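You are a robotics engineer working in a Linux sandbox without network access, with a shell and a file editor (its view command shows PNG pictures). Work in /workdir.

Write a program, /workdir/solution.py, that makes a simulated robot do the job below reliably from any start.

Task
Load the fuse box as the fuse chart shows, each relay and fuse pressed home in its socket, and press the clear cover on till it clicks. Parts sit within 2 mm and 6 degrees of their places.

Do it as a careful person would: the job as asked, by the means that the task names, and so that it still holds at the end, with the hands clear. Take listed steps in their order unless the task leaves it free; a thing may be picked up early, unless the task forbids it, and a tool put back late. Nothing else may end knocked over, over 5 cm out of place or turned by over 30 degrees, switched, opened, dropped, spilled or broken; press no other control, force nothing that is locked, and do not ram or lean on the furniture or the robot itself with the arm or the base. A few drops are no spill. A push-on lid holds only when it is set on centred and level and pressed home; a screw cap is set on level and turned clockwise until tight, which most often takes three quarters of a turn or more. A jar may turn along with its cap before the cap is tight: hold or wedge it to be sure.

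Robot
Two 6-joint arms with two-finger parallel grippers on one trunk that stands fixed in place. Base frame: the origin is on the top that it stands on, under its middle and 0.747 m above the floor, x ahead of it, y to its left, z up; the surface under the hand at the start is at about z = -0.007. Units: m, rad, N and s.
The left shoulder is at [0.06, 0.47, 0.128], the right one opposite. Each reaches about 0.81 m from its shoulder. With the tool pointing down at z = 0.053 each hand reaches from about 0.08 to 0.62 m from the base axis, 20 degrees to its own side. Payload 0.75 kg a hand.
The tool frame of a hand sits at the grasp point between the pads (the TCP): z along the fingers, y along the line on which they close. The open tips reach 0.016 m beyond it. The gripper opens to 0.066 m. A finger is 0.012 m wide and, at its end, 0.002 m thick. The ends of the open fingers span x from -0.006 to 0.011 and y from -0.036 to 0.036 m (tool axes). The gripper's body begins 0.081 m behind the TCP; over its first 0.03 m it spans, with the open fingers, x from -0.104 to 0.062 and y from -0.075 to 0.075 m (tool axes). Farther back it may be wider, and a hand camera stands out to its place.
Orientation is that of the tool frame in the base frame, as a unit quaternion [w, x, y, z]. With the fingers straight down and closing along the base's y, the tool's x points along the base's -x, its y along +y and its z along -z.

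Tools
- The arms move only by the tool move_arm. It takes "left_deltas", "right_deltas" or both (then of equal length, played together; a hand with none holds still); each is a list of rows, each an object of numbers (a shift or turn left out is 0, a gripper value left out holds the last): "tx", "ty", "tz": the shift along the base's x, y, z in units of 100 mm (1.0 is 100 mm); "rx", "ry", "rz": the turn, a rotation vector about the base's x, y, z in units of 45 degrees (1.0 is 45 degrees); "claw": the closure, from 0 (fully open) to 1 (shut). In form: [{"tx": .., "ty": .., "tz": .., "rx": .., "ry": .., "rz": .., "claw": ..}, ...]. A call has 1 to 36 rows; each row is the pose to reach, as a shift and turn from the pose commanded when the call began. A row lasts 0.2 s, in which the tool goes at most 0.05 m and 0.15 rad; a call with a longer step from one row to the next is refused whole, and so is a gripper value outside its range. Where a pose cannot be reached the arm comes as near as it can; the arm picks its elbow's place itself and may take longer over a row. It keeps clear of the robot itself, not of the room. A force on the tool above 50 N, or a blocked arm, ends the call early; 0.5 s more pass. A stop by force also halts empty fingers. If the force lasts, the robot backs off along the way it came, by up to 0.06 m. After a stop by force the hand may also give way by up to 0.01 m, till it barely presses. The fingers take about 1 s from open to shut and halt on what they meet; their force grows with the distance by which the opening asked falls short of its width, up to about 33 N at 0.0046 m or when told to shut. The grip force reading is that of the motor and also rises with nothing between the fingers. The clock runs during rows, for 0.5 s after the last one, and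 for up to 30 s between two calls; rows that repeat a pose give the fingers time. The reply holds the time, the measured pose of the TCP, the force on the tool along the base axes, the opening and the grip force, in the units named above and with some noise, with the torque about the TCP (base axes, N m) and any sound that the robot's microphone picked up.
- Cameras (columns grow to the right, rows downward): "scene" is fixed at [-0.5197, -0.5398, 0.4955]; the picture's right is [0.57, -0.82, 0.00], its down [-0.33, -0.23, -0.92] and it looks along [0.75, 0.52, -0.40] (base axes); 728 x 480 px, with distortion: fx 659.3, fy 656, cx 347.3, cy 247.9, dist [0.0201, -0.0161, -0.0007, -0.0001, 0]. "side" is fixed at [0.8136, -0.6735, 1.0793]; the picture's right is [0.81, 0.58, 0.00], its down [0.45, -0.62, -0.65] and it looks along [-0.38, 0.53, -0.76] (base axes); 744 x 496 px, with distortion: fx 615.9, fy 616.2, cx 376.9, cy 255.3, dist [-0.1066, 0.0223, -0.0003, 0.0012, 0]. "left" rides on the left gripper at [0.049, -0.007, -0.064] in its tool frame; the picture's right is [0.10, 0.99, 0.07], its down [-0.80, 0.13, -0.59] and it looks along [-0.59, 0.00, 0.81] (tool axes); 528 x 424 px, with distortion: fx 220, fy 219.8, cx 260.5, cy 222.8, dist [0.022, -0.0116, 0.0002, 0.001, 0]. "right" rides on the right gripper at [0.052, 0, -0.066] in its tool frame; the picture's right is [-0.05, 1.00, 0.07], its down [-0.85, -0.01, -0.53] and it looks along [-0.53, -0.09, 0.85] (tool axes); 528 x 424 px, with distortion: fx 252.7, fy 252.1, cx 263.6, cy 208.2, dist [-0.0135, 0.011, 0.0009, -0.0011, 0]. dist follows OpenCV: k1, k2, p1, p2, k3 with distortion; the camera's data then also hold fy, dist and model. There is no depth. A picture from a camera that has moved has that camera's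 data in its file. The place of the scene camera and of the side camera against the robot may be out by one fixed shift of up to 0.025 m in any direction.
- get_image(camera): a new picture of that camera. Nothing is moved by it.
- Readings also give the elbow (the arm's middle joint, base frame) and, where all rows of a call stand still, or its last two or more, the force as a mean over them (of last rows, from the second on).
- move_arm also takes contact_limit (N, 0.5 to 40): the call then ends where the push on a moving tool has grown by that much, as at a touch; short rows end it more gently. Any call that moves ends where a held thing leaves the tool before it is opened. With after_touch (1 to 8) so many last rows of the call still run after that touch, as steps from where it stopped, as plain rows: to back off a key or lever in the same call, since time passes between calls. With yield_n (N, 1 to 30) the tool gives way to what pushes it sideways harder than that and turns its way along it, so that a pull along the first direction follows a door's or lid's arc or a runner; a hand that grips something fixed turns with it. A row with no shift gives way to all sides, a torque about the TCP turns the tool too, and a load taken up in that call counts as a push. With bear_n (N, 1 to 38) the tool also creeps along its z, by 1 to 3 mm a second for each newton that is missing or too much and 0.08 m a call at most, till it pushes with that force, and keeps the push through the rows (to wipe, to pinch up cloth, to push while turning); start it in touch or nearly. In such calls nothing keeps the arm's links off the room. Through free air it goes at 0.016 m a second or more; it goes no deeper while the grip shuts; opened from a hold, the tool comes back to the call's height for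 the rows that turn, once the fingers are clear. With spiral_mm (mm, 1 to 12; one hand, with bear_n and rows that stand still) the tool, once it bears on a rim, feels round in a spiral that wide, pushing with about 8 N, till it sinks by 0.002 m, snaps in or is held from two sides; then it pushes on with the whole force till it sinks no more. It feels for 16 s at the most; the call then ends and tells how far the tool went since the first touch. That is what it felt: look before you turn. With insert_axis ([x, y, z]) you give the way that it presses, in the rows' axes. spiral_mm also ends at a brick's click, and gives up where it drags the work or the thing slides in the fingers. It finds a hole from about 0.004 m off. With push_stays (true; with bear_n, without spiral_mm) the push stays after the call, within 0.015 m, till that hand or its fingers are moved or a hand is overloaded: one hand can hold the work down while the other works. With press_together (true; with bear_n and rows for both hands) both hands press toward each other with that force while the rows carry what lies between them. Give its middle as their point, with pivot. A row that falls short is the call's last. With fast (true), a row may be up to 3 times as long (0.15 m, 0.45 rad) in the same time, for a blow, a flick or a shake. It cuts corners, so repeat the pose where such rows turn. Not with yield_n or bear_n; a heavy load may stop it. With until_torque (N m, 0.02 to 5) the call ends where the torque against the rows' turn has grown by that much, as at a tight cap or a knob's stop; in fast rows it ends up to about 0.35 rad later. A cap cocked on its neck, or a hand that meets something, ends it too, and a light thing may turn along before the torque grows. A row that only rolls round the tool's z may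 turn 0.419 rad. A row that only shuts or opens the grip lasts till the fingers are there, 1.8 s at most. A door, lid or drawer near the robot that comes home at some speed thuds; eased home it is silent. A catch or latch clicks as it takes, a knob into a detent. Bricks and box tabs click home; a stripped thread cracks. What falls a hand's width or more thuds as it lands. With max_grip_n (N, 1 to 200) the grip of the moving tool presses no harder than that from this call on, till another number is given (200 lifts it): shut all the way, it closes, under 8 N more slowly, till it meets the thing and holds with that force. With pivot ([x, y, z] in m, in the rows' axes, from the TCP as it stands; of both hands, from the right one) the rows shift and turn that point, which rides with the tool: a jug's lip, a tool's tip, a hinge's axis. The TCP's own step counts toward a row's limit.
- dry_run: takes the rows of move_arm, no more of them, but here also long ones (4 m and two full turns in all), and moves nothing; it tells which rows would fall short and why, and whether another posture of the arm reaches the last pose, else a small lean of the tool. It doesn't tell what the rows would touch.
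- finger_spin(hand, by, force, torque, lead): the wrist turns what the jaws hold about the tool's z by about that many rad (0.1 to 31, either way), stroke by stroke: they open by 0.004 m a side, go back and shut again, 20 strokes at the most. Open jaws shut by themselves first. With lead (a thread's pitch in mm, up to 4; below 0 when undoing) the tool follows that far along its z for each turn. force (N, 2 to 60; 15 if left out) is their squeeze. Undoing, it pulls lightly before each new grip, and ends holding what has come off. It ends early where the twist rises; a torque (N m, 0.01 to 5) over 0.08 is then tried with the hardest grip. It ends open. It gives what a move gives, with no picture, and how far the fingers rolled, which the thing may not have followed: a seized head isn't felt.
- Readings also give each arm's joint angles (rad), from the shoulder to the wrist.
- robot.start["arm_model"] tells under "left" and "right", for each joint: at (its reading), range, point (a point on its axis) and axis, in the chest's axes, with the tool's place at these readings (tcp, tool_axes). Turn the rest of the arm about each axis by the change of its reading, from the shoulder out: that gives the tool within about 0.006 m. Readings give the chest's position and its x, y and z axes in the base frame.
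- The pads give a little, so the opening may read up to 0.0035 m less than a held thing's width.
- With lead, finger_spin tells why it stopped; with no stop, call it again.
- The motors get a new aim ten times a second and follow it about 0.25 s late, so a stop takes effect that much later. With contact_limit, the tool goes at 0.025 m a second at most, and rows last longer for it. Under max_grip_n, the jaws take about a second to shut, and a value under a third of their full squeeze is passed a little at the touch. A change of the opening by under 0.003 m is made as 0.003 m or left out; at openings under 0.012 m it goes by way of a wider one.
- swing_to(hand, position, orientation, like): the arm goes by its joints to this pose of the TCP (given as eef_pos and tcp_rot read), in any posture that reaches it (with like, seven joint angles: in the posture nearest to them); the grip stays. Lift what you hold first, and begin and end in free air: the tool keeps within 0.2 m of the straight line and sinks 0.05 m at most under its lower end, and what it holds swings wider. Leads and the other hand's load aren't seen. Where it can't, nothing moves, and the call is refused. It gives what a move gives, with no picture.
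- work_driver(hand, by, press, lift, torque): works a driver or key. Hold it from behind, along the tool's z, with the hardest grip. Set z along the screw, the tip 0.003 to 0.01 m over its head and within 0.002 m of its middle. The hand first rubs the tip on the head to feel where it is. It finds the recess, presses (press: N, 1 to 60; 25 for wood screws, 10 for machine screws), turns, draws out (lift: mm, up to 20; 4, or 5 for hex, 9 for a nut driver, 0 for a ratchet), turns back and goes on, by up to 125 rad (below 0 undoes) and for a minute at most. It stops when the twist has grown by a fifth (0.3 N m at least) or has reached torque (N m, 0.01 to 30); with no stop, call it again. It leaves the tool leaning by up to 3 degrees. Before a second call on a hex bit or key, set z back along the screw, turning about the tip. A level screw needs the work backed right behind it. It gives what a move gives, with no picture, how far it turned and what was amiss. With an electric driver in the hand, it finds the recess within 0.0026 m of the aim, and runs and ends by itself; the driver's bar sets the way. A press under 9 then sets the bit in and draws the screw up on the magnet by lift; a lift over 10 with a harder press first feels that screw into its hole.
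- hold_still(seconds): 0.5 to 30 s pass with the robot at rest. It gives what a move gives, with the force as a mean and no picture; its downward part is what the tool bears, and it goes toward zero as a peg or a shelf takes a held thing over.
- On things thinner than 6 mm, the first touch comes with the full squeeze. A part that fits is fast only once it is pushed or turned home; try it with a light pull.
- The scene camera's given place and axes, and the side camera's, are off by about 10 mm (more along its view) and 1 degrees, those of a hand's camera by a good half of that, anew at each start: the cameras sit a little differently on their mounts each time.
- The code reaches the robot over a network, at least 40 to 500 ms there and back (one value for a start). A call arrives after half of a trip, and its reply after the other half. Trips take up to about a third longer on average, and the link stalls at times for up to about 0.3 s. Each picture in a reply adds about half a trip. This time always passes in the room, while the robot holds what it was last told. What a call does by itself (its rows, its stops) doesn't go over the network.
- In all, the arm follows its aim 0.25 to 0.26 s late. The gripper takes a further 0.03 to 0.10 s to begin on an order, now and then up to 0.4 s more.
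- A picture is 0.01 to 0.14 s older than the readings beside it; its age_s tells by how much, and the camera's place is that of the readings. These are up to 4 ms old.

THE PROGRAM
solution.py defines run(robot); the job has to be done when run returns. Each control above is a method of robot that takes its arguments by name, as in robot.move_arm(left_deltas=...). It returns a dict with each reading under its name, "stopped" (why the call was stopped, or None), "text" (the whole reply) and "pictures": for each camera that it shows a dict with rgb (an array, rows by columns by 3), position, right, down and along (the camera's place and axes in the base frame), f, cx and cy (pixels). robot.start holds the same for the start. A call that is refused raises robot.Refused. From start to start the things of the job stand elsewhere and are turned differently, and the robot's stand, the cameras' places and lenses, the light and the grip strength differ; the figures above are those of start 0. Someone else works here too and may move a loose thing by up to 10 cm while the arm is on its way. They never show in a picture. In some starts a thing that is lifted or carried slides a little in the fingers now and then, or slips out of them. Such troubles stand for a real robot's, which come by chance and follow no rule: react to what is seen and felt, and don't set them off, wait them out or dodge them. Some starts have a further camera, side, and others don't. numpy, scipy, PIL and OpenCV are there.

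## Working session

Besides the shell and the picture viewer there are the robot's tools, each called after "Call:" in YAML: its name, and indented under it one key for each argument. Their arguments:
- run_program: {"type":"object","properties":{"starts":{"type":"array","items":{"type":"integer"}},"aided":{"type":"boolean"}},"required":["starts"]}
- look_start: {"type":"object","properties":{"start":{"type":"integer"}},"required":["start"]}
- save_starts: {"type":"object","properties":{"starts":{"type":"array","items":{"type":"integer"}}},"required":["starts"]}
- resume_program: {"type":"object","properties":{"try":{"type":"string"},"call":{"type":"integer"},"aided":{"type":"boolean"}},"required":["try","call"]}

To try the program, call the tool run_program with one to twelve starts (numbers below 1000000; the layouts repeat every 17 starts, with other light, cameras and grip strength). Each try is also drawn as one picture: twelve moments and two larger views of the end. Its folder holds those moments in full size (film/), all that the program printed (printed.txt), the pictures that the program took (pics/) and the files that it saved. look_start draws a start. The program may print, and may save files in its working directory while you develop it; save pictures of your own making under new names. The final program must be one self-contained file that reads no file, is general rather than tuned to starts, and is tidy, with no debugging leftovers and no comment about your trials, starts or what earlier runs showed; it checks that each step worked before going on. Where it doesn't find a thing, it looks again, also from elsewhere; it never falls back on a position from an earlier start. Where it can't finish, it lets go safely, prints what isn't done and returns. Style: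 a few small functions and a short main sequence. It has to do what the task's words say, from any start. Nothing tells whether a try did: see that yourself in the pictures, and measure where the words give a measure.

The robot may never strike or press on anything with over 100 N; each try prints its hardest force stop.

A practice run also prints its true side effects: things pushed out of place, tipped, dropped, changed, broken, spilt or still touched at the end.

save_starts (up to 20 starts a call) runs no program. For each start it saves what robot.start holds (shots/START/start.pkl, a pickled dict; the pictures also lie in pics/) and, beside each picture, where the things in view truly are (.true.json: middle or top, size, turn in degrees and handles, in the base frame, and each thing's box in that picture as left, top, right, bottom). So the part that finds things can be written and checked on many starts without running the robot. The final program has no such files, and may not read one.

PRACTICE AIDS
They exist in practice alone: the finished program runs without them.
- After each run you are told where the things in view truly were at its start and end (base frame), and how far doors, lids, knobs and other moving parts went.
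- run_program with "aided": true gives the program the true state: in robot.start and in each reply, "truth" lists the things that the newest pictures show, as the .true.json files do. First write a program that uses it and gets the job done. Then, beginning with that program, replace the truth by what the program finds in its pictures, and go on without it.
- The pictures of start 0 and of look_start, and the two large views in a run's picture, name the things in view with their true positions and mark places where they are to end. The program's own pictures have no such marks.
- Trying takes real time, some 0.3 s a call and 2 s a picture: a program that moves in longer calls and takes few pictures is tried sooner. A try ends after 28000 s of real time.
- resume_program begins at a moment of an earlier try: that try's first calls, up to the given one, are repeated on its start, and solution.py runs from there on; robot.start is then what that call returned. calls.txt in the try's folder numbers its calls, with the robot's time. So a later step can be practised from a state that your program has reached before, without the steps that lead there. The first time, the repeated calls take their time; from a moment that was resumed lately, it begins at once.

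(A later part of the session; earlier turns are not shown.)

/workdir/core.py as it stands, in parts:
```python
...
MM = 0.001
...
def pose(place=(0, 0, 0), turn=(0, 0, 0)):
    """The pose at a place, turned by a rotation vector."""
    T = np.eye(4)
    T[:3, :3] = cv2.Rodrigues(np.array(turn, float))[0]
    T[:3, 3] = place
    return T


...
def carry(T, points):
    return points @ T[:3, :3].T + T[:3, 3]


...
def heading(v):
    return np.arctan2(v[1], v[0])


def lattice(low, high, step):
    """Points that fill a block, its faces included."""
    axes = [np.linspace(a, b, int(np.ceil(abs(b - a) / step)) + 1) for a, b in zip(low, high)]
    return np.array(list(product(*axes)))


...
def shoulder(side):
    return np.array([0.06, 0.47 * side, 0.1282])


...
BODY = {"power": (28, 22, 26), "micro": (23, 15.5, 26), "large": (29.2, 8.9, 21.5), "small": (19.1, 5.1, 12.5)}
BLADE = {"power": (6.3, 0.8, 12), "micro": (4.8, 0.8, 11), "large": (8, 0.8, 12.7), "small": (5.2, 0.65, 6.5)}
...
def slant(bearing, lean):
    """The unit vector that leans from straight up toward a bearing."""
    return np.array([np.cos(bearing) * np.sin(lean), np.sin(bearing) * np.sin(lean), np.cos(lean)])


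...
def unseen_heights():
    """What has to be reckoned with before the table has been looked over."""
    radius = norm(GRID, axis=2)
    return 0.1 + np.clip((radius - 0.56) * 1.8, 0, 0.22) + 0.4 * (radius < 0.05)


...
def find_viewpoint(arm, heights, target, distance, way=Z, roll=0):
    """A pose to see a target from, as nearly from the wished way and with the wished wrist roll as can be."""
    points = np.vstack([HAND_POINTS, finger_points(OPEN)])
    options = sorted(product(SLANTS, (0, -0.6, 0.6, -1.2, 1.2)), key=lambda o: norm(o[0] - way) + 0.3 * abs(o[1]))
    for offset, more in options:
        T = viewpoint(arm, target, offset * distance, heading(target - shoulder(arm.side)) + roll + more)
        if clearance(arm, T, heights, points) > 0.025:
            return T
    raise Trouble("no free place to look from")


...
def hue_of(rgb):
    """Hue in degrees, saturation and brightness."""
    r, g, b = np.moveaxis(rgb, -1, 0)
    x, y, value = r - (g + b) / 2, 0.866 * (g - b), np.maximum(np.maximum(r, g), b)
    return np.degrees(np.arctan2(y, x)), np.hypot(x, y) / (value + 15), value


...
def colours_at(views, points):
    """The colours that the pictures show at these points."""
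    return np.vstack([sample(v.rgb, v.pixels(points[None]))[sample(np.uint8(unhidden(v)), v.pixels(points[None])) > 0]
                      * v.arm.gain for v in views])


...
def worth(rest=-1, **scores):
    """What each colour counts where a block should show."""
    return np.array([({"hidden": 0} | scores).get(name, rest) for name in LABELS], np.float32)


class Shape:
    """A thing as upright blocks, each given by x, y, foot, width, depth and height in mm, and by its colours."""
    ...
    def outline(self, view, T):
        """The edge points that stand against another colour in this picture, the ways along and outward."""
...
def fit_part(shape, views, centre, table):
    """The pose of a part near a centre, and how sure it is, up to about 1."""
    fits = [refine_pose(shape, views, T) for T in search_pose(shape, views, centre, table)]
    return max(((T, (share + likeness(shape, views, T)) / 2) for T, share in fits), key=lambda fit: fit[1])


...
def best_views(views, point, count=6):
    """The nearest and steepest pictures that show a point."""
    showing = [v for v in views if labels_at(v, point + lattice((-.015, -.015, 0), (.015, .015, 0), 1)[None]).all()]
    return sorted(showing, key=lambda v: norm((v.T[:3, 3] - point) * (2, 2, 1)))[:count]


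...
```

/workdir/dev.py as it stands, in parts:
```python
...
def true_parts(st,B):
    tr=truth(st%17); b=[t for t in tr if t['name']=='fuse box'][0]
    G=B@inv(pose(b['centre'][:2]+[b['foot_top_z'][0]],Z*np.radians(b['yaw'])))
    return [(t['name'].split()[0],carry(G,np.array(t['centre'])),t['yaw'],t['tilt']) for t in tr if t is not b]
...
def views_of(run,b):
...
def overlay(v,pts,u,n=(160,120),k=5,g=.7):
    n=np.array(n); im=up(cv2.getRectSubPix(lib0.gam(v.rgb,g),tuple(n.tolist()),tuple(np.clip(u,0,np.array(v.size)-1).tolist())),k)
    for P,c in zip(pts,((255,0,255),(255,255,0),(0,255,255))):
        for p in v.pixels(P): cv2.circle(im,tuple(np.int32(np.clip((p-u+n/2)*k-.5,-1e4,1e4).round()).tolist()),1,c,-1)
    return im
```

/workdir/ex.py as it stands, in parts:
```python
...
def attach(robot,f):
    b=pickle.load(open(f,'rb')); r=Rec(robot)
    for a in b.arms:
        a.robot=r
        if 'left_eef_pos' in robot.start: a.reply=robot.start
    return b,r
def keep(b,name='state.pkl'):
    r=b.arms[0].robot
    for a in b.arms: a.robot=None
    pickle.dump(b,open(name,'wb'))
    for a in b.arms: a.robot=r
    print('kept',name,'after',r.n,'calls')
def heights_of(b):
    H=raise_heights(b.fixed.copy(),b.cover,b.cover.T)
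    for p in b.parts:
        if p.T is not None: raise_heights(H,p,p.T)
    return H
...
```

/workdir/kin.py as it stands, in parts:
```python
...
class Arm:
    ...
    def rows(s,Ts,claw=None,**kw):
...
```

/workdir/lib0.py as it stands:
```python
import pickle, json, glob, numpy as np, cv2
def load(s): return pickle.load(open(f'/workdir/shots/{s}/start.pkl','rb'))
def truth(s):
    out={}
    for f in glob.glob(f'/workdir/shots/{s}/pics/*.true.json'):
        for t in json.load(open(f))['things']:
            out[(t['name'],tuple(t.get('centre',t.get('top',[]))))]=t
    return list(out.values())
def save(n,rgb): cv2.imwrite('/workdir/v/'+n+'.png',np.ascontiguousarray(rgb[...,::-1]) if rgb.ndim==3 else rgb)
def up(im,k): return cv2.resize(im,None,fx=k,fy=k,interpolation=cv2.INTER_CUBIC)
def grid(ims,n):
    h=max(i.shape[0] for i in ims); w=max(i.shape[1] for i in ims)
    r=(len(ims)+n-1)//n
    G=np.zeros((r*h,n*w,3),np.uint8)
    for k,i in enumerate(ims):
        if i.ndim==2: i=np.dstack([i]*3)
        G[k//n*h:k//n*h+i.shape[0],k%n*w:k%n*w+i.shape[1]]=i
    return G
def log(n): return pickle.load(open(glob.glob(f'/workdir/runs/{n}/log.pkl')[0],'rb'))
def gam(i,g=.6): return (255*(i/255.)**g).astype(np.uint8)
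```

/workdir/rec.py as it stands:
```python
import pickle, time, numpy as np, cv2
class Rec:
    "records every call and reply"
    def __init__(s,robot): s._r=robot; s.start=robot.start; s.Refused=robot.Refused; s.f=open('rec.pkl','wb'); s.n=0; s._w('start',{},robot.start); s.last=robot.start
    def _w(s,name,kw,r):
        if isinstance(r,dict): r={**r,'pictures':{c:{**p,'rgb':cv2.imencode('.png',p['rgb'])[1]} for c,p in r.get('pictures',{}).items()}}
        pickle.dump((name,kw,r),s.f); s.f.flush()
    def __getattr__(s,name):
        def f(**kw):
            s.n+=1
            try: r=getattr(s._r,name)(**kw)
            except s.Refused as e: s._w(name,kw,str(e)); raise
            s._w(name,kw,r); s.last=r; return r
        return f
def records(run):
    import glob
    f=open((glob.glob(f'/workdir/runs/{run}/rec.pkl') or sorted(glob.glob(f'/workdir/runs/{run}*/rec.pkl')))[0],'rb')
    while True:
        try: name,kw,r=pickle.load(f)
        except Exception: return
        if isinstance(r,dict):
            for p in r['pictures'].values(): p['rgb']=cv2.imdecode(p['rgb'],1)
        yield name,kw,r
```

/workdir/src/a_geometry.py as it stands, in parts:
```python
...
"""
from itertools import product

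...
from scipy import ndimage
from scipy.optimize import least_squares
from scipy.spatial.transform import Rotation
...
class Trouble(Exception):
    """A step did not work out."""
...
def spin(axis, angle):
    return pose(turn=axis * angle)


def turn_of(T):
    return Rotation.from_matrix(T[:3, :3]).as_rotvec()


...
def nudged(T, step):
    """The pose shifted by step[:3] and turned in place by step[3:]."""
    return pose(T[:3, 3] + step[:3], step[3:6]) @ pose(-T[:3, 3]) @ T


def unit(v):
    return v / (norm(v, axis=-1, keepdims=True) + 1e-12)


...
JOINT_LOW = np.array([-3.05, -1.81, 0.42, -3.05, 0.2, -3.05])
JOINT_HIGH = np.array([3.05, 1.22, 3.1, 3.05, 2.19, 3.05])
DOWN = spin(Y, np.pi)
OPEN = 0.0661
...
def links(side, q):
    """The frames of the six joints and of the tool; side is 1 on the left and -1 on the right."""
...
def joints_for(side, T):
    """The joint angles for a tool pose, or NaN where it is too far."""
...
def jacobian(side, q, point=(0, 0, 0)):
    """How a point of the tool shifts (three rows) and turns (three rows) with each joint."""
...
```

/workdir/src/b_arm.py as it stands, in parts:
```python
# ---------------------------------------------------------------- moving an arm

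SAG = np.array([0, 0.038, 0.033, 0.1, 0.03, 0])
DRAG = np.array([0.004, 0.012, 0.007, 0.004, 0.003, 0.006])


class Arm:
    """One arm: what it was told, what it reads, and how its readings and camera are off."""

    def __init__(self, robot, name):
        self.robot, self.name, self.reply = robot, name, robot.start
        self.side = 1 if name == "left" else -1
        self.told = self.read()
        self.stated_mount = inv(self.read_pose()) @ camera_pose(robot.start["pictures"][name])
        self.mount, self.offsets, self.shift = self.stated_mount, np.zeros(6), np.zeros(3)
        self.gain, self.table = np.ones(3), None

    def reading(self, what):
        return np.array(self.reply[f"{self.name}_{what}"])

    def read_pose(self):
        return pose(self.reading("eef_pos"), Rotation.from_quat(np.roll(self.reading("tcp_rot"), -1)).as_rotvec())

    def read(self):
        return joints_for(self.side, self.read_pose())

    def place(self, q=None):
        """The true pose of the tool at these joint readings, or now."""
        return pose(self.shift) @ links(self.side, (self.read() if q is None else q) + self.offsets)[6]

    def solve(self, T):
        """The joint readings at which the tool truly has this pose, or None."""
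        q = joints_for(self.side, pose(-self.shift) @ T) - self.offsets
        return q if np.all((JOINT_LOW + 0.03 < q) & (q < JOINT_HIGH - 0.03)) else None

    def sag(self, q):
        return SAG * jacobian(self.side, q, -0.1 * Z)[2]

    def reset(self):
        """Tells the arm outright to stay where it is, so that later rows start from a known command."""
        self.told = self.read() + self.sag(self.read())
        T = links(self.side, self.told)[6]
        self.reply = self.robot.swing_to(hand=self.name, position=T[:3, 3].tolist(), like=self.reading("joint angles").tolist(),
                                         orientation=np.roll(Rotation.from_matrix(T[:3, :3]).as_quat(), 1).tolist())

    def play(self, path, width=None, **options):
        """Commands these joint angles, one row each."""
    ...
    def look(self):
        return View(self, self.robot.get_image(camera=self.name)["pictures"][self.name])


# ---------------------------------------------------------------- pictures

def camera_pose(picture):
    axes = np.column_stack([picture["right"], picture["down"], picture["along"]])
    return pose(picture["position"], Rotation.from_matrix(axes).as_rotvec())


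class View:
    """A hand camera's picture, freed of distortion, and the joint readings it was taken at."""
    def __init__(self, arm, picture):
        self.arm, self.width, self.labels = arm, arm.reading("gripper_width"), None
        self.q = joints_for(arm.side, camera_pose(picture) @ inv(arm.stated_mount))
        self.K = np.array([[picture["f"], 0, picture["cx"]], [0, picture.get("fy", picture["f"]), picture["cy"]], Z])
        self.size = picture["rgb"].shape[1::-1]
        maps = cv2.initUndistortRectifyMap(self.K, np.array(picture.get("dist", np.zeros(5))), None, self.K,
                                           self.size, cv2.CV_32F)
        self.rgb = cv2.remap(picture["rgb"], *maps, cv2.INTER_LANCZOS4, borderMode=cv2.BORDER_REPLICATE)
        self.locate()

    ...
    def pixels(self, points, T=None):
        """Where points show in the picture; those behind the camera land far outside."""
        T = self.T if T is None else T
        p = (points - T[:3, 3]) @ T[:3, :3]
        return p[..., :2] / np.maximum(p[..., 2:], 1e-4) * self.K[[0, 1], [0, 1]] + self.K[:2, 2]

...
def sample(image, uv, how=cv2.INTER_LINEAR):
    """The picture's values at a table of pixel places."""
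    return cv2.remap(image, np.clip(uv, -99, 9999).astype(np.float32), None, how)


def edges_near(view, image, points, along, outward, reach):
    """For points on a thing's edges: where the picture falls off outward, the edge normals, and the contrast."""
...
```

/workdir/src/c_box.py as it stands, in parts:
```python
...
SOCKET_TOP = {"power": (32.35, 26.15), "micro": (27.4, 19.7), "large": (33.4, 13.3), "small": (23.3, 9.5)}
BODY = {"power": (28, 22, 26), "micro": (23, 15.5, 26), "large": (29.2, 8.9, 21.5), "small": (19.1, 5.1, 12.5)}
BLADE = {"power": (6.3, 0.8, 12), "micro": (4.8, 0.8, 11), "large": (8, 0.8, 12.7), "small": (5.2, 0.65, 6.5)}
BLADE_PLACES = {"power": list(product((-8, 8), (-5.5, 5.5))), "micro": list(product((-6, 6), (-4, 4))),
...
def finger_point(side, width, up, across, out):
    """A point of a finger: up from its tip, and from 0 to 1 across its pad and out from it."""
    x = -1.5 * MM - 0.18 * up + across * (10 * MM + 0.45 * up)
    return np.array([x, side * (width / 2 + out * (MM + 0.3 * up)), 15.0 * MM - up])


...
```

Call:
resume_program:
  try: "010_start8"
  call: 118
  aided: true

```text
start 8: the program ran to its end; ended at 178 s after 16 calls; force stops 0; side effects: fb large7 is still touched; picture: runs/013_start8/film.png
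truly, at the start (base frame, m): fuse box middle [0.309, 0.024, 0.02], turned -93.0 degrees; power relay middle [0.458, 0.352, 0.009], turned 20.0 degrees; micro relay middle [0.335, 0.194, 0.016], turned 93.0 degrees; power relay middle [0.482, 0.142, 0.009], turned -82.0 degrees; micro relay middle [0.412, 0.125, 0.005], turned -144.0 degrees; power relay middle [0.479, -0.083, 0.009], turned -167.0 degrees; large blade fuse middle [0.236, 0.212, 0.012], turned 144.0 degrees; large blade fuse middle [0.135, 0.214, 0.002], turned 118.0 degrees; large blade fuse middle [0.465, 0.224, 0.002], turned 176.0 degrees; large blade fuse middle [0.415, 0.472, 0.002], turned 119.0 degrees; large blade fuse middle [0.456, 0.0, 0.002], turned 123.0 degrees; small blade fuse middle [0.164, -0.296, 0.0], turned 21.0 degrees; small blade fuse middle [0.447, -0.147, 0.0], turned 122.0 degrees; small blade fuse middle [0.403, 0.009, 0.0], turned -118.0 degrees; small blade fuse middle [0.429, -0.08, 0.0], turned -47.0 degrees; small blade fuse middle [0.217, -0.125, 0.006], turned 41.0 degrees
truly, at the end (base frame, m): fuse box middle [0.314, 0.018, 0.023], turned -93.0 degrees; power relay middle [0.458, 0.352, 0.009], turned 20.0 degrees; micro relay middle [0.335, 0.194, 0.016], turned 93.0 degrees; power relay middle [0.482, 0.142, 0.009], turned -82.0 degrees; micro relay middle [0.413, 0.126, 0.005], turned -146.0 degrees; power relay middle [0.479, -0.083, 0.009], turned -167.0 degrees; large blade fuse middle [0.236, 0.212, 0.012], turned 144.0 degrees; large blade fuse middle [0.135, 0.214, 0.002], turned 118.0 degrees; large blade fuse middle [0.313, 0.018, 0.052], turned 87.0 degrees; large blade fuse middle [0.415, 0.472, 0.002], turned 119.0 degrees; large blade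 fuse middle [0.456, 0.0, 0.002], turned 123.0 degrees; small blade fuse middle [0.164, -0.296, 0.0], turned 21.0 degrees; small blade fuse middle [0.447, -0.147, 0.0], turned 122.0 degrees; small blade fuse middle [0.403, 0.009, 0.0], turned -118.0 degrees; small blade fuse middle [0.429, -0.08, 0.0], turned -47.0 degrees; small blade fuse middle [0.316, -0.234, 0.0], turned 5.0 degrees
 [-3.5 -2.3  6.7] [-1.2  0.5 -0.1] F [ 3.9  1.4 11.9] w 0.03 []
3 [-3.9 -2.6  6. ] [-1.4  0.8  0.1] F [ 3.1  3.  11.4] w 0.03 []
6 [-4.  -2.7  5.5] [-1.9  1.   0. ] F [ 6.   2.6 14.3] w 0.03 []
10 [-4.  -2.8  5. ] [-1.9  1.  -0.1] F [ 0.5  3.4 16.5] w 0.03 []
14 [-3.7 -2.8  0.8] [-1.7  0.6 -0.1] F [-0.5  0.5 17.1] w 0.03 []
heard: snap18 [-3.8 -2.8  0.6] [-1.5  0.6 -0.3] F [-3.5 -0.  20.5] w 0.03 []
22 [-3.8 -2.8  0.6] [-1.5  0.6 -0.3] F [-1.   0.6 22.2] w 0.03 []
26 [-3.8 -2.8  0.6] [-1.4  0.7 -0.2] F [-4.1  0.6 26.2] w 0.03 []
30 [-3.8 -2.8  0.6] [-1.4  0.7 -0.2] F [-4.9 -0.2 30.3] w 0.03 []
34 [-3.7 -2.8  0.5] [-1.4  0.8 -0.2] F [-3.1 -1.5 32.6] w 0.03 []
 [-3.7 -2.9  0.6] [-1.4  0.8 -0.3] F [ 1.1 -0.6 -1.1] w 0.03 []
-4 [-3.  -2.5  0.9] [-1.2  0.6 -0. ] F [ 5.2  1.4 -4.3] w 0.03 []
-8 [-1.9 -3.5  2. ] [-1.5  0.1 -0.1] F [ 5.7  1.2 -5.6] w 0.03 []
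-12 [-3.5 -4.8  3.8] [-1.9  0.3 -0.1] F [ 0.2  0.3 -7.7] w 0.03 []
```

```bash
cd /workdir && export OMP_NUM_THREADS=1
python - <<'EOF'
from ex import *
for n,(name,kw,r) in enumerate(records('013_start8')):
    if 'snap' in r['text']: print([k for k in r if not k.startswith(('left','right'))], r.get('heard'))
b=pickle.load(open('runs/009_start8/state.pkl','rb'))
V=views_of('009_start8',b)
ims=[overlay(V[5],[],np.array([440,50]),(170,110),3.5,.6),overlay(V[5],[],np.array([290,90]),(170,110),3.5,.6),overlay(V[5],[],np.array([440,170]),(170,110),3.5,.8)]
A,W,B,s=pickle.load(open('/tmp/s8.pkl','rb'))
for v in best_views(W,b.cover.T[:3,3],3): ims.append(overlay(v,[b.cover.outline(v,b.cover.T)[0]],v.pixels(b.cover.T[:3,3]+Z*.03),(340,300),1.75,.6))
save('p',grid(ims,3))
EOF
```

```text
['stopped', 'text', 'time', 'chest position', 'chest axes', 'heard', 'truth', 'pictures'] snap
```

View /workdir/v/p.png

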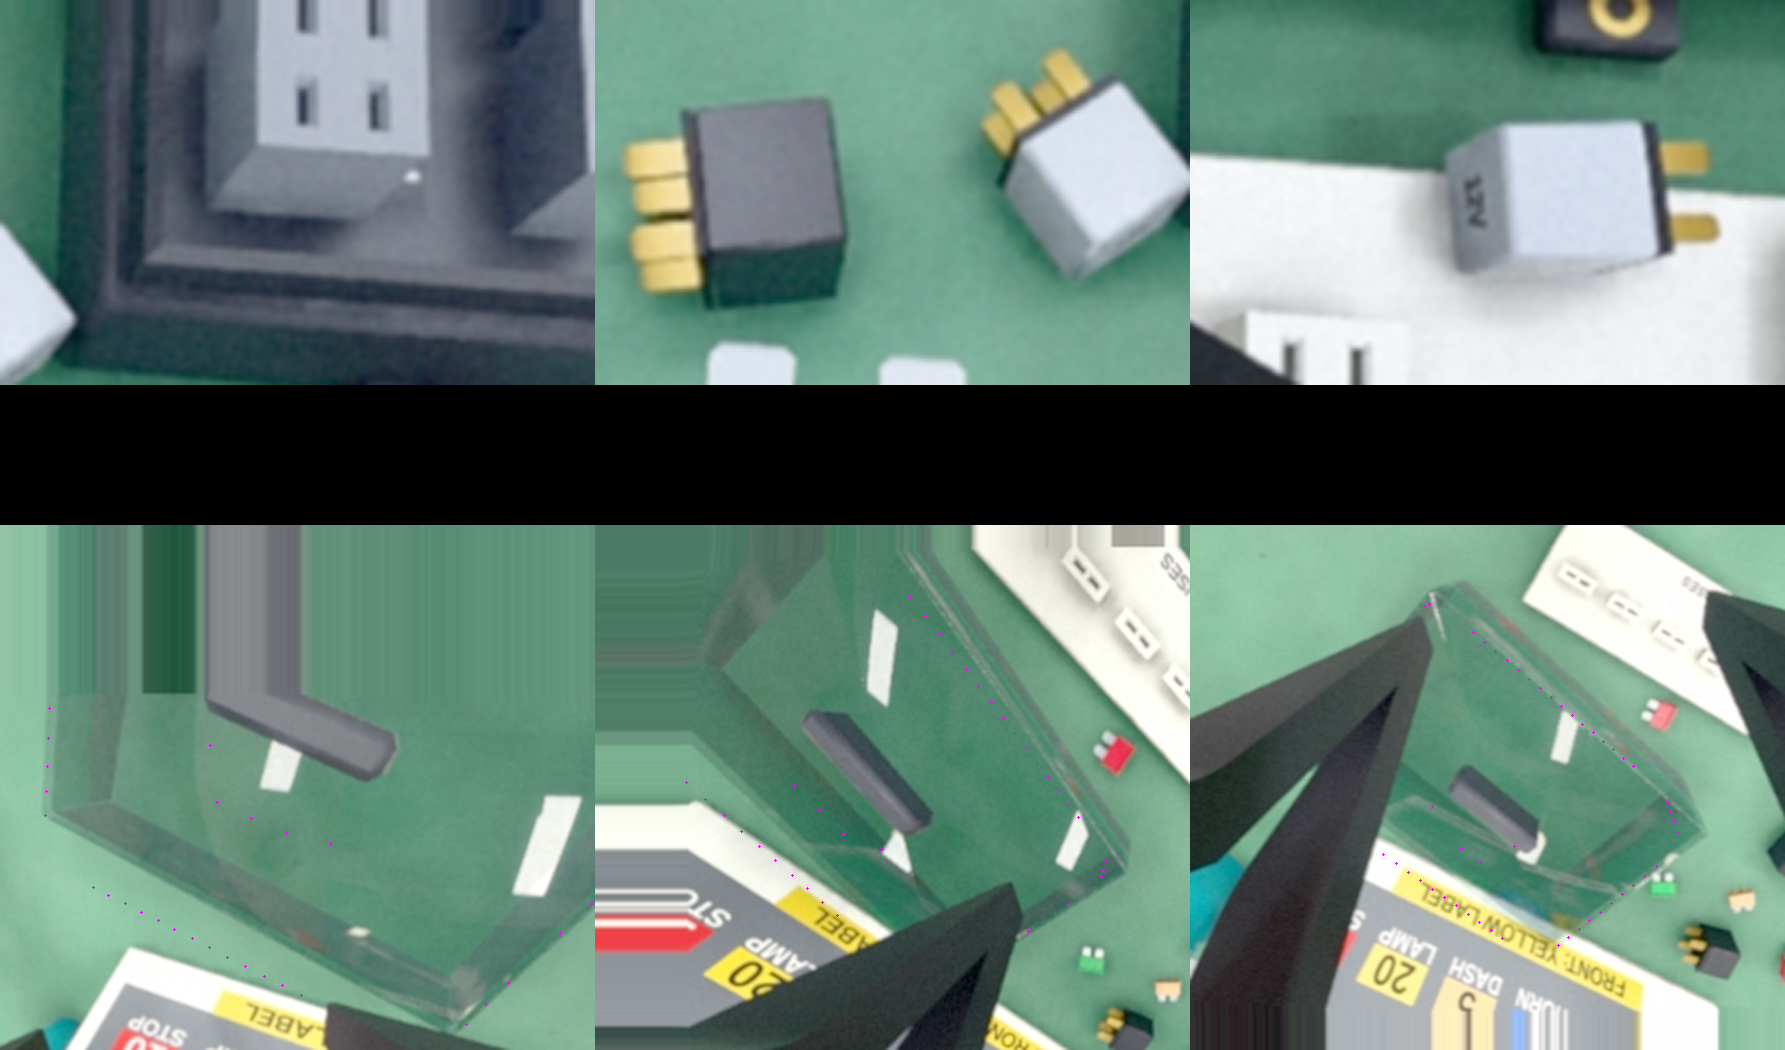

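```bash
cd /workdir && cat > solution.py <<'EOF'
import sys; sys.path.insert(0,'/workdir')
from ex import *
def run(robot):
    b,r=attach(robot,'/workdir/b8.pkl'); H=heights_of(b)
    for a in b.arms: a.reset()
    for a,things in zip(b.arms,([0,1,7,6],[13,10,'c'])):
        for i in things:
            c=b.cover.T[:3,3]+Z*.04 if i=='c' else carry(b.parts[i].T,b.parts[i].centre*.5); out=heading(c-shoulder(a.side))
            for k,(az,el) in enumerate(((0,.1),(1.5,.8),(3.1,.8),(4.7,.8))):
                T=find_viewpoint(a,H,c,.24 if i=='c' else .13,slant(out+az,el))
                if k==0: a.go(pose(Z*.06)@a.place(),pose(Z*.05)@T)
                a.go(T); a.play([a.told]); a.look()
        a.go(pose(Z*.06)@a.place(),pose((0.27,0.47*a.side,0.2))@DOWN)
    keep(b)
EOF
```

```text
(no output)
```

Call:
resume_program:
  try: "008_start8"
  call: 77
  aided: true

```text
start 8: the program crashed; ended at 183 s after 55 calls; force stops 0; side effects: none; picture: runs/014_start8/film.png
truly, at the start (base frame, m): fuse box middle [0.309, 0.024, 0.02], turned -93.0 degrees; power relay middle [0.458, 0.352, 0.009], turned 20.0 degrees; micro relay middle [0.335, 0.194, 0.016], turned 93.0 degrees; power relay middle [0.482, 0.142, 0.009], turned -82.0 degrees; micro relay middle [0.412, 0.125, 0.005], turned -144.0 degrees; power relay middle [0.479, -0.083, 0.009], turned -167.0 degrees; large blade fuse middle [0.236, 0.212, 0.012], turned 144.0 degrees; large blade fuse middle [0.135, 0.214, 0.002], turned 118.0 degrees; large blade fuse middle [0.465, 0.224, 0.002], turned 176.0 degrees; large blade fuse middle [0.415, 0.472, 0.002], turned 119.0 degrees; large blade fuse middle [0.456, 0.0, 0.002], turned 123.0 degrees; small blade fuse middle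 [0.164, -0.296, 0.0], turned 21.0 degrees; small blade fuse middle [0.447, -0.147, 0.0], turned 122.0 degrees; small blade fuse middle [0.403, 0.009, 0.0], turned -118.0 degrees; small blade fuse middle [0.429, -0.08, 0.0], turned -47.0 degrees; small blade fuse middle [0.217, -0.125, 0.006], turned 41.0 degrees
truly, at the end (base frame, m): fuse box middle [0.352, 0.017, 0.02], turned -100.0 degrees; power relay middle [0.458, 0.352, 0.009], turned 20.0 degrees; micro relay middle [0.335, 0.194, 0.016], turned 93.0 degrees; power relay middle [0.483, 0.142, 0.009], turned -81.0 degrees; micro relay middle [0.442, 0.137, 0.005], turned -104.0 degrees; power relay middle [0.479, -0.083, 0.009], turned -167.0 degrees; large blade fuse middle [0.236, 0.212, 0.012], turned 144.0 degrees; large blade fuse middle [0.135, 0.214, 0.002], turned 118.0 degrees; large blade fuse middle [0.465, 0.224, 0.002], turned 176.0 degrees; large blade fuse middle [0.415, 0.472, 0.002], turned 119.0 degrees; large blade fuse middle [0.461, -0.001, 0.002], turned 125.0 degrees; small blade fuse middle [0.164, -0.296, 0.0], turned 21.0 degrees; small blade fuse middle [0.447, -0.147, 0.0], turned 122.0 degrees; small blade fuse middle [0.437, 0.007, 0.0], turned -100.0 degrees; small blade fuse middle [0.429, -0.08, 0.0], turned -47.0 degrees; small blade fuse middle [0.217, -0.125, 0.006], turned 41.0 degrees
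Traceback (most recent call last):
  File "solution.py", line 11, in run
    if k==0: a.go(pose(Z*.06)@a.place(),pose(Z*.05)@T)
             ~~~~^^^^^^^^^^^^^^^^^^^^^^^^^^^^^^^^^^^^^
  File "/workdir/core.py", line 183, in go
    raise Trouble(f"the {self.name} arm does not reach there")
core.Trouble: the right arm does not reach there
```

```bash
cd /workdir && export OMP_NUM_THREADS=1 && cat > dims.py <<'EOF'
from ex import *
b=pickle.load(open('b8.pkl','rb')); V=views_of('014_start8',b); print(len(V)); ims=[]
def make(kind,d):
    w,t,h,inw,int_,head,bw,bl,bx,by=d[:10]; A,B_,C=worth(red=1),worth(blue=1),worth(green=1)
    if kind in('power','micro'): bl_=[(0,0,0,w,t,head,A),(0,0,head,w-inw,t-int_,h-head,A if kind=='power' else C)]; P=list(product((-bx,bx),(-by,by)))
    else: bl_=[(0,0,0,w-inw,t-int_,h-head,A),(0,0,h-head,w,t,head,A)]; P=[(-bx,0),(bx,0)]
    return Shape(bl_+[(x,y,-bl,bw,BLADE[kind][1],bl,B_) for x,y in P],b.scale)
for k,i in enumerate([0,1,7,6,13,10]):
    p=b.parts[i]; W=V[4*k:4*k+4]
    if len(W)<4: break
    T,sure=fit_part(p,W,carry(p.T,p.centre),b.table); rel=p.kind in('power','micro')
    d=np.r_[BODY[p.kind],(.6,.6,2.4) if rel else (1.2,1.2,2),BLADE[p.kind][0],BLADE[p.kind][2],np.abs(BLADE_PLACES[p.kind][0]),0.]; d0=d.copy(); x=np.zeros(6)
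    sp=np.array([.2,.2,.3,1,1,.5,.3,.5,.3,.3,.3]); off=np.zeros((4,2))
    for reach in (3,2,2,1.5,1.5):
        sh=make(p.kind,d); rows=[]; rhs=[]
        for vi,v in enumerate(W):
            P,al,ou=sh.outline(v,T); uv,n,c=edges_near(v,np.float32(v.rgb),P,al,ou,reach); L=carry(inv(T),P); ok=c>10
            idx=[np.argmin(norm(sh.edges[0]-l,axis=1)) for l in L]; blk=sh.edges[3][idx]; u=(L-sh.middles[blk])/sh.halves[blk]
            g=v.rgb.mean(2,dtype=np.float32); pol=np.tanh((sample(g,(uv-1.5*n)[None])[0]-sample(g,(uv+1.5*n)[None])[0])/40)
            def f(e):
                s2=make(p.kind,d+e[6:17]); return ((v.pixels(carry(T@pose(e[:3]*MM,e[3:6]*.01),s2.middles[blk]+u*s2.halves[blk]))+off[vi]+e[17+2*vi:19+2*vi]-uv)*n).sum(1)+pol*(d[10]+e[16])
            f0=f(np.zeros(25)); J=np.array([(f(e*1e-3)-f0)/1e-3 for e in np.eye(25)]).T; w=ok/np.sqrt(1+(f0/.4)**2)/.3
            rows.append(J*w[:,None]); rhs.append(-f0*w)
        rows.append(np.c_[np.zeros((19,6)),np.diag(np.r_[1/sp,[1/.7]*8])]); rhs.append(np.r_[(d0-d)/sp,-off.ravel()/.7])
        e=np.linalg.lstsq(np.vstack(rows),np.concatenate(rhs),rcond=None)[0]; T=T@pose(e[:3]*MM,e[3:6]*.01); d=d+e[6:17]; off+=e[17:].reshape(4,2)
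    print(p.kind,round(sure,2),d.round(2),'rms',(np.concatenate(rhs).std()*.3).round(2),T[2,:3].round(3),round((carry(T,p.centre)[2]-b.table-p.size[1]/2)*1e3,2),abs(off).max().round(1))
    for v in W[1:]: ims.append(overlay(v,[make(p.kind,d).outline(v,T)[0]],v.pixels(carry(T,p.centre*.5)),*(((106,100),3) if p.kind!='small' else ((64,60),5))))
save('p',grid(ims,6))
EOF
python dims.py
```

```text
16
power 0.78 [27.52 21.62 26.55 -0.03  1.01  2.4   6.2  11.09  8.    5.46  0.04] rms 0.18 [ 0.003  1.    -0.024] 0.88 1.5
micro 0.52 [23.04 15.29 25.78  0.23  1.1   2.68  4.74 10.79  5.98  4.14  0.11] rms 0.14 [-0.009  1.    -0.009] 1.25 0.8
large 0.74 [28.65  8.81 21.46  0.8   0.96  2.36  8.25 12.52  8.18 -0.   -0.12] rms 0.17 [-0.001  1.    -0.016] 1.08 1.0
large 0.82 [29.05  8.83 21.9   0.62  1.31  2.    8.38 12.51  8.23  0.   -0.29] rms 0.16 [ 0.007  1.    -0.007] 0.14 0.6
```

View /workdir/v/p.png

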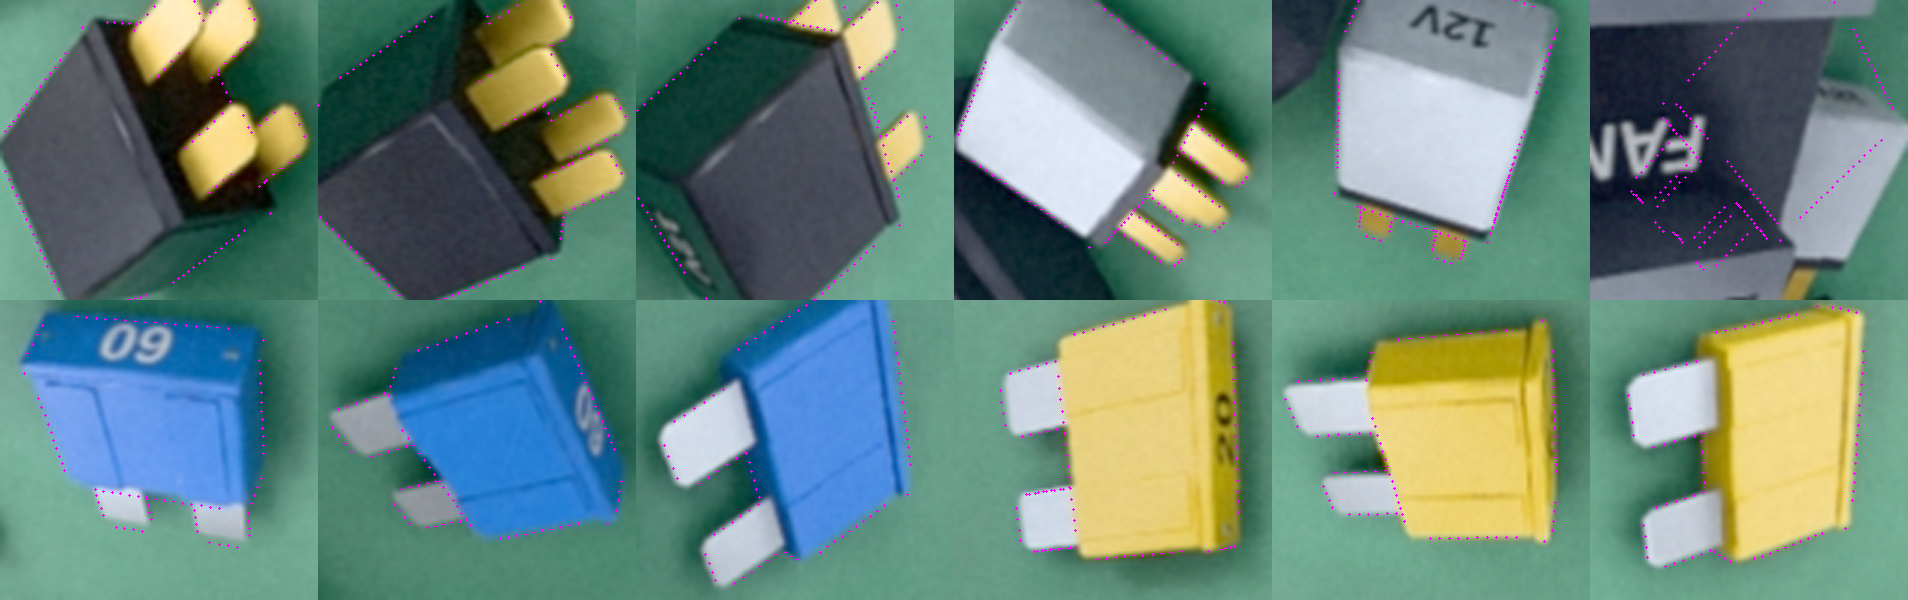

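```bash
cd /workdir && export OMP_NUM_THREADS=1 && python - <<'EOF'
from dev import *
for st in (1,2,5,6,7,8,9,11,12,15):
    A,V,B,s=pickle.load(open('/tmp/s%d.pkl'%st,'rb')); out={'large':[],'small':[]}
    for k,c,yaw,tilt in true_parts(st,B):
        if k in out and tilt>80:
            W=best_views(V,c,3)
            if not W: continue
            c=c+slant(np.radians(yaw-90),np.pi/2)*BLADE[k][2]/2*MM+Z*BODY[k][1]/2*MM
            C=np.median(colours_at(W,c+lattice((-.002,-.002,0),(.002,.002,0),.002)),0); h,sat,val=hue_of(C); out[k].append((round(h),int(sat*100),int(val)))
    print(st,'table',[(round(h),int(sa*100),int(v)) for h,sa,v in (hue_of(a.table) for a in A.values())],'L',*['%d/%d/%d'%t for t in sorted(out['large'])],'S',*['%d/%d/%d'%t for t in sorted(out['small'])])
EOF
```

```text
1 table [(155, 25, 129), (154, 21, 134)] L -145/69/270 -1/85/262 18/66/275 48/64/260 135/60/232 S -145/65/245 1/78/229 32/39/240 45/60/282 137/67/216
2 table [(155, 24, 130), (160, 23, 127)] L -146/69/270 -4/74/260 15/55/275 47/55/278 133/51/235 S -139/54/255 1/72/238 34/39/243 46/59/272 141/57/209
5 table [(143, 23, 130), (145, 22, 135)] L -146/36/202 -5/47/171 21/39/171 45/53/231 136/60/185 S -145/59/202 -5/73/220 31/34/225 43/46/234 135/63/199
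6 table [(150, 33, 139), (146, 29, 145)] L -138/59/239 -1/65/232 19/59/239 47/48/236 144/63/191 S -138/52/238 9/47/103 34/38/220 45/51/239 142/58/196
7 table [(149, 25, 143), (150, 27, 149)] L -139/60/219 1/67/220 45/47/206 143/65/173 S -138/56/202 3/63/210 38/39/214 49/54/223 140/59/177
8 table [(142, 31, 134), (144, 30, 134)] L -147/70/184 -5/51/214 12/51/243 42/48/244 133/41/200 S -141/52/186 -5/71/212 32/37/196 136/58/166
9 table [(163, 32, 136), (168, 27, 134)] L -140/59/262 4/68/240 20/66/277 47/62/273 142/73/224 S -139/63/259 4/70/238 42/42/240 50/49/240 143/61/214
11 table [(130, 29, 145), (126, 31, 157)] L -141/61/239 6/79/235 26/57/235 50/56/235 140/68/190 S -143/70/252 1/81/240 37/41/249 47/59/272 141/73/176
12 table [(164, 27, 156), (165, 26, 149)] L -143/48/233 4/67/243 27/54/242 S -139/60/248 4/71/241 44/33/243 50/49/245 144/62/168
15 table [(149, 22, 133), (153, 24, 133)] L -6/60/238 10/44/250 41/37/253 135/60/214 S -139/50/240 -1/64/229 37/36/231 56/41/230 141/65/189
```

```bash
cd /workdir && python - <<'EOF'
s=open('src/b_arm.py').read()
head=s[:s.index('# ---------------------------------------------------------------- pictures')]
new='''# ---------------------------------------------------------------- moving an arm

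SAG = np.array([0, 0.038, 0.033, 0.1, 0.03, 0])
DRAG = np.array([0.005, 0.012, 0.007, 0.004, 0.003, 0.006])
STIFFNESS = np.array([150, 330, 260, 60, 70, 10])


def between(side, a, b, pace=1.0):
    """Rows from one set of joint angles to another, at a share of the full speed."""
    poses = [links(side, q)[6] for q in np.linspace(a, b, 9)]
    steps = [inv(S) @ T for S, T in zip(poses, poses[1:])]
    rows = max(max(norm(S[:3, 3]) / 0.047, norm(turn_of(S)) / 0.142) * 8 for S in steps)
    return list(np.linspace(a, b, int(max(rows, abs(b - a).max() / 0.2) / pace) + 2)[1:])


class Arm:
    """One arm: what it was told, what it reads, what it holds, and how its readings and camera are off."""

    def __init__(self, robot, name):
        self.robot, self.name, self.reply = robot, name, robot.start
        self.side = 1 if name == "left" else -1
        self.told, self.load, self.held, self.heard = self.read(), None, None, ""
        self.stated_mount = inv(self.read_pose()) @ camera_pose(robot.start["pictures"][name])
        self.mount, self.offsets, self.shift = self.stated_mount, np.zeros(6), np.zeros(3)
        self.gain, self.table = np.ones(3), None

    def reading(self, what):
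        return np.array(self.reply[f"{self.name}_{what}"])

    def width(self):
        return float(self.reading("gripper_width"))

    def read_pose(self):
        return pose(self.reading("eef_pos"), Rotation.from_quat(np.roll(self.reading("tcp_rot"), -1)).as_rotvec())

    def read(self):
        return joints_for(self.side, self.read_pose())

    def place(self, q=None):
        """The true pose of the tool at these joint readings, or now."""
        return pose(self.shift) @ links(self.side, (self.read() if q is None else q) + self.offsets)[6]

    def solve(self, T):
        """The joint readings at which the tool truly has this pose."""
        return joints_for(self.side, pose(-self.shift) @ T) - self.offsets

    def reaches(self, T, spare=0.06):
        q = self.solve(T)
        return np.all((JOINT_LOW + spare < q) & (q < JOINT_HIGH - spare))

    def sag(self, q):
        return SAG * jacobian(self.side, q, -0.1 * Z)[2]

    def reset(self):
        """Tells the arm outright to stay where it is, so that later rows start from a known command."""
        self.told = self.read() + self.sag(self.read())
        T = links(self.side, self.told)[6]
        with suppress(self.robot.Refused):
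            self.reply = self.robot.swing_to(
                hand=self.name, position=T[:3, 3].tolist(), like=self.reading("joint angles").tolist(),
                orientation=np.roll(Rotation.from_matrix(T[:3, :3]).as_quat(), 1).tolist())

    def rows(self, path, width=None):
        start = links(self.side, self.told)[6]
        claw = {} if width is None else {"claw": float(np.clip(1 - width / OPEN, 0, 1))}
        poses = [links(self.side, q)[6] for q in path]
        deltas = [np.r_[(T - start)[:3, 3] * 10, turn_of(T @ inv(start)) * 4 / np.pi].tolist() for T in poses]
        return {f"{self.name}_deltas": [dict(zip(("tx", "ty", "tz", "rx", "ry", "rz"), d)) | claw for d in deltas]}

    def play(self, goals, pace=1.0, width=None):
        """Commands the joints through these angles."""
        path = [q for a, b in zip([self.told, *goals], goals) for q in between(self.side, a, b, pace)]
        while path:
            now, path = path[:36], path[36:]
            self.reply = self.robot.move_arm(**self.rows(now, width))
            self.told, self.heard = now[-1], self.heard + str(self.reply.get("heard", ""))
            why = self.reply["stopped"] or "out of reach" in self.reply["text"] and "out of reach"
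            if why:
                log('stop', [l for l in self.reply['text'].split('\\n') if 'reach' in l])  # DEV
                self.reset()
                raise Trouble(f"the {self.name} arm stopped: {why}")

    def glide(self, T, pace=0.3, push=0):
        """Goes straight to a nearby pose, past the joints' sag and friction, and then bears down by so many newtons."""
        now, start = self.read(), self.place()
        step = np.r_[(T - start)[:3, 3], turn_of(T @ inv(start))]
        poses = [nudged(start, step * t) for t in np.linspace(0.1, 1, int(norm(step[:3]) / 0.013) + 2)]
        if not all(self.reaches(P, -0.05) for P in poses):
            raise Trouble(f"the {self.name} arm does not reach there")
        path = [self.solve(P) for P in poses]
        way = np.tanh((path[-1] - now) / 0.001)
        lag = np.clip(self.told - now - self.sag(now), -2 * DRAG, 2 * DRAG)
        goals = [q + self.sag(q) + lag + way * np.maximum(DRAG - lag * np.sign(way), 0) for q in path]
        self.play(goals + [goals[-1] - push * jacobian(self.side, path[-1], 0.012 * Z)[2] / STIFFNESS], pace)

    def hone(self, T, within=(0.7, 0.7, 1.5)):
        """Goes to a nearby pose and corrects until it is met within so many millimetres."""
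        for _ in range(4):
            if norm((self.place() - T)[:3, 3] / within) > MM:
                self.glide(T)

    def grip(self, width):
        self.play([self.told], width=width)

    def look(self):
        """A picture taken at rest."""
        for _ in range(3):
            view = View(self, self.robot.get_image(camera=self.name)["pictures"][self.name])
            if abs(view.q - self.read()).max() < 0.0025:
                break
            self.play([self.told])
        return view


'''
s=s.replace(head,new).replace('arm, arm.reading("gripper_width"), None','arm, arm.width(), None')
open('src/b_arm.py','w').write(s)
s=open('src/a_geometry.py').read().replace('from itertools','from contextlib import suppress\nfrom itertools').replace('import least_squares','import least_squares, linear_sum_assignment')
open('src/a_geometry.py','w').write(s)
s=open('src/c_box.py').read().replace('"power": (28, 22, 26)','"power": (28, 22, 26.8)').replace('(6.3, 0.8, 12)','(6.3, 0.8, 11)').replace('(8, 0.8, 12.7)','(8.2, 0.8, 12.6)').replace("15.0 * MM - up","15.3 * MM - up")
open('src/c_box.py','w').write(s)
EOF
cat >> src/a_geometry.py <<'EOF'
def log(*what): print(*[w.round(1) if isinstance(w, np.ndarray) else round(w, 2) if isinstance(w, float) else w for w in what], file=open('log.txt', 'a'))  # DEV
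EOF
cat > src/d_room.py <<'EOF'
# ---------------------------------------------------------------- keeping clear

CELL, CORNER, CELLS = 2 * MM, np.array([-0.2, -0.7]), (550, 700)
GRID = CORNER + np.moveaxis(np.indices(CELLS), 0, 2) * CELL
HAND_POINTS = np.vstack([lattice(*block, 17) for block in (
    ((-25, -75, -100), (25, 75, -75)), ((42, -16, -92), (62, 16, -72)),
    ((-106, -22, -130), (-25, 22, -100)), ((-33, -33, -235), (33, 33, -100)))]) * MM
FOREARM_POINTS = lattice((-300, -35, -35), (0, 35, 35), 35) * MM


def cell_of(points):
    index = np.clip(np.rint((points[..., :2] - CORNER) / CELL).astype(int), 0, np.subtract(CELLS, 1))
    return index[..., 0], index[..., 1]


@lru_cache
def finger_points(width):
    ups = np.array([0, 3, 6, 10, 15, 22, 30, 42, 56, 72]) * MM
    return np.array([finger_point(*p) for p in product((-1, 1), [width], ups, np.linspace(0, 1, 5), (0, 1))])


def front_points(arm):
    """Points of the fingers and of what they hold."""
    load = [] if arm.load is None else [carry(arm.held, arm.load.corners.reshape(-1, 3)), carry(arm.held, arm.load.edges[0])]
    return np.vstack([finger_points(arm.width()), *load])


def raised(T, height):
    return pose(Z * height) @ T


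def slant(bearing, lean):
    """The unit vector that leans from straight up toward a bearing."""
    return np.array([np.cos(bearing) * np.sin(lean), np.sin(bearing) * np.sin(lean), np.cos(lean)])


SLANTS = [Z] + [slant(*np.radians(a)) for a in product(range(0, 360, 20), (10, 20, 30, 40, 50))]


def unseen_heights():
    """What has to be reckoned with before the table has been looked over."""
    radius = norm(GRID, axis=2)
    return 0.09 + np.clip((radius - 0.57) * 1.8, 0, 0.22) + 0.4 * (radius < 0.04)


class Space:
    """Where an arm may go, given a map of heights."""

    def __init__(self, heights):
        self.maps = {aside: cv2.dilate(np.float32(heights), cv2.getStructuringElement(cv2.MORPH_ELLIPSE, (aside + 1,) * 2))
                     for aside in (0, 2, 4, 10)}

    def gap(self, points, aside=10):
        """The least height of these points over all that is within so many millimetres of them sideways."""
        return (points[..., 2] - self.maps[aside][cell_of(points)]).min()

    def clearance(self, arm, q, front=HAND_POINTS[:1]):
        frames = links(arm.side, q + arm.offsets)
        return self.gap(arm.shift + np.vstack([carry(frames[3], FOREARM_POINTS), carry(frames[6], HAND_POINTS),
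                                               carry(frames[6], front)]))

    def admits(self, arm, T, front=HAND_POINTS[:1], gap=0.006):
        return arm.reaches(T) and self.clearance(arm, arm.solve(T), front) > gap

    def above(self, arm, T, front):
        """The nearest pose over this one that is free to travel from, or None."""
        return next((raised(T, z) for z in (0.035, 0.05, 0.07, 0.09, 0.11) if self.admits(arm, raised(T, z), front, 0.018)), None)

    def route(self, arm, T, front):
        """Joint angles that lead to a pose by the lowest free way."""
        start, goal = arm.read(), arm.solve(T)
        middle = arm.solve(pose((0.27, 0.27 * arm.side, 0.2)) @ DOWN)
        middle[5] = (start[5] + goal[5]) / 2
        need = min(0.02, self.clearance(arm, start, front), self.clearance(arm, goal, front)) - 0.003
        for via, lift in product(([], [middle]), (0, 0.08, 0.17, 0.3, 0.45)):
            up = -lift * np.eye(6)[1]
            stops = [start + up, *via, goal + up, goal] if lift else [*via, goal]
            if all(self.clearance(arm, q, front) > need
                   for a, b in zip([start, *stops], stops) for q in between(arm.side, a, b, 0.4)):
                return stops
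        raise Trouble(f"no free way for the {arm.name} arm")

    def travel(self, arm, T, width=None):
        stops = self.route(arm, T, np.vstack([front_points(arm), finger_points(width or 0)]))
        goals = [q + arm.sag(q) + DRAG * np.tanh((q - last) / 0.003) for last, q in zip([arm.read(), *stops], stops)]
        arm.play(goals + goals[-1:], width=width)

    def allowed(self, arm, *poses):
        """Whether the robot, which keeps clear of itself, would go through these poses."""
        stops = self.route(arm, poses[0], front_points(arm)) + [arm.solve(T) for T in poses[1:]]
        path = [q for a, b in zip([arm.told, *stops], stops) for q in between(arm.side, a, b, 4)]
        return "fall short" not in arm.robot.dry_run(**arm.rows(path))["text"]

    def look(self, arm, target, distance, way=Z, roll=0):
        """A picture of a target, as nearly from the wished way and with the wished wrist roll as can be."""
        options = sorted(product(SLANTS, (0, -0.6, 0.6, -1.2, 1.2, -2, 2), (1, 1.25, 1.5)),
                         key=lambda o: norm(o[0] - way) + 0.3 * abs(o[1]) + o[2])
        for offset, more, farther in options:
            eye, axis = target + offset * distance * farther, np.cross(Z, offset)
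            T = (pose(eye, unit(axis) * np.arccos(offset[2])) @ spin(Z, heading(target - shoulder(arm.side)) + roll + more)
                 @ DOWN @ spin(Y, 0.19) @ pose(-arm.mount[:3, 3]))
            if self.admits(arm, T, finger_points(OPEN), 0.022) and self.allowed(arm, T):
                self.travel(arm, T, OPEN)
                return arm.look()
        raise Trouble("no free place to look from")


EOF
sed -i 's/^from itertools import product/from functools import lru_cache\nfrom itertools import product/' src/a_geometry.py; grep -rn "dry_run" runs/00[2-7]*/solution.py | head -3; grep -rhi -A3 "would fall\|all rows\|reach" runs/00[2-7]*/printed.txt | cut -c1-400 | head -12
```

```text
runs/002_start0/solution.py:24:    r=robot.dry_run(left_deltas=[{'tx':1},{'tx':4}])
{'stopped': None, 'text': 'left hand would fall short: row 2 (row 2: the arm is stretched; short by 0.217 m and 0.0 rad; no clear posture reaches the last pose from here)', 'left hand would fall short': 'row 2 (row 2: the arm is stretched; short by 0.217 m and 0.0 rad; no clear posture reaches the last pose from here)', 'truth': [{'name': 'fuse box', 'centre': [0.303, 0.045, 0.013], 'size': [0.23,
--
[0.1533, 0.3462, 0.0828] ['time: 235.6', "left hand out of reach, approached as far as the arm can: row 1 (row 1: the arm would meet the robot's body; short by 0.031 m and 0.0 rad)", "left joints allow a turn about the tool's z of: [2.094, 0.0]"]
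[0.1533, 0.3462, 0.0828] ['time: 236.7', "left hand out of reach, approached as far as the arm can: row 1 (row 1: the arm would meet the robot's body; short by 0.011 m and 0.0 rad)", "left joints allow a turn about the tool's z of: [2.094, 0.0]"]
[0.1086, 0.4082, 0.162] None ['time: 238.2', "left joints allow a turn about the tool's z of: [3.84, -2.094]"]
```

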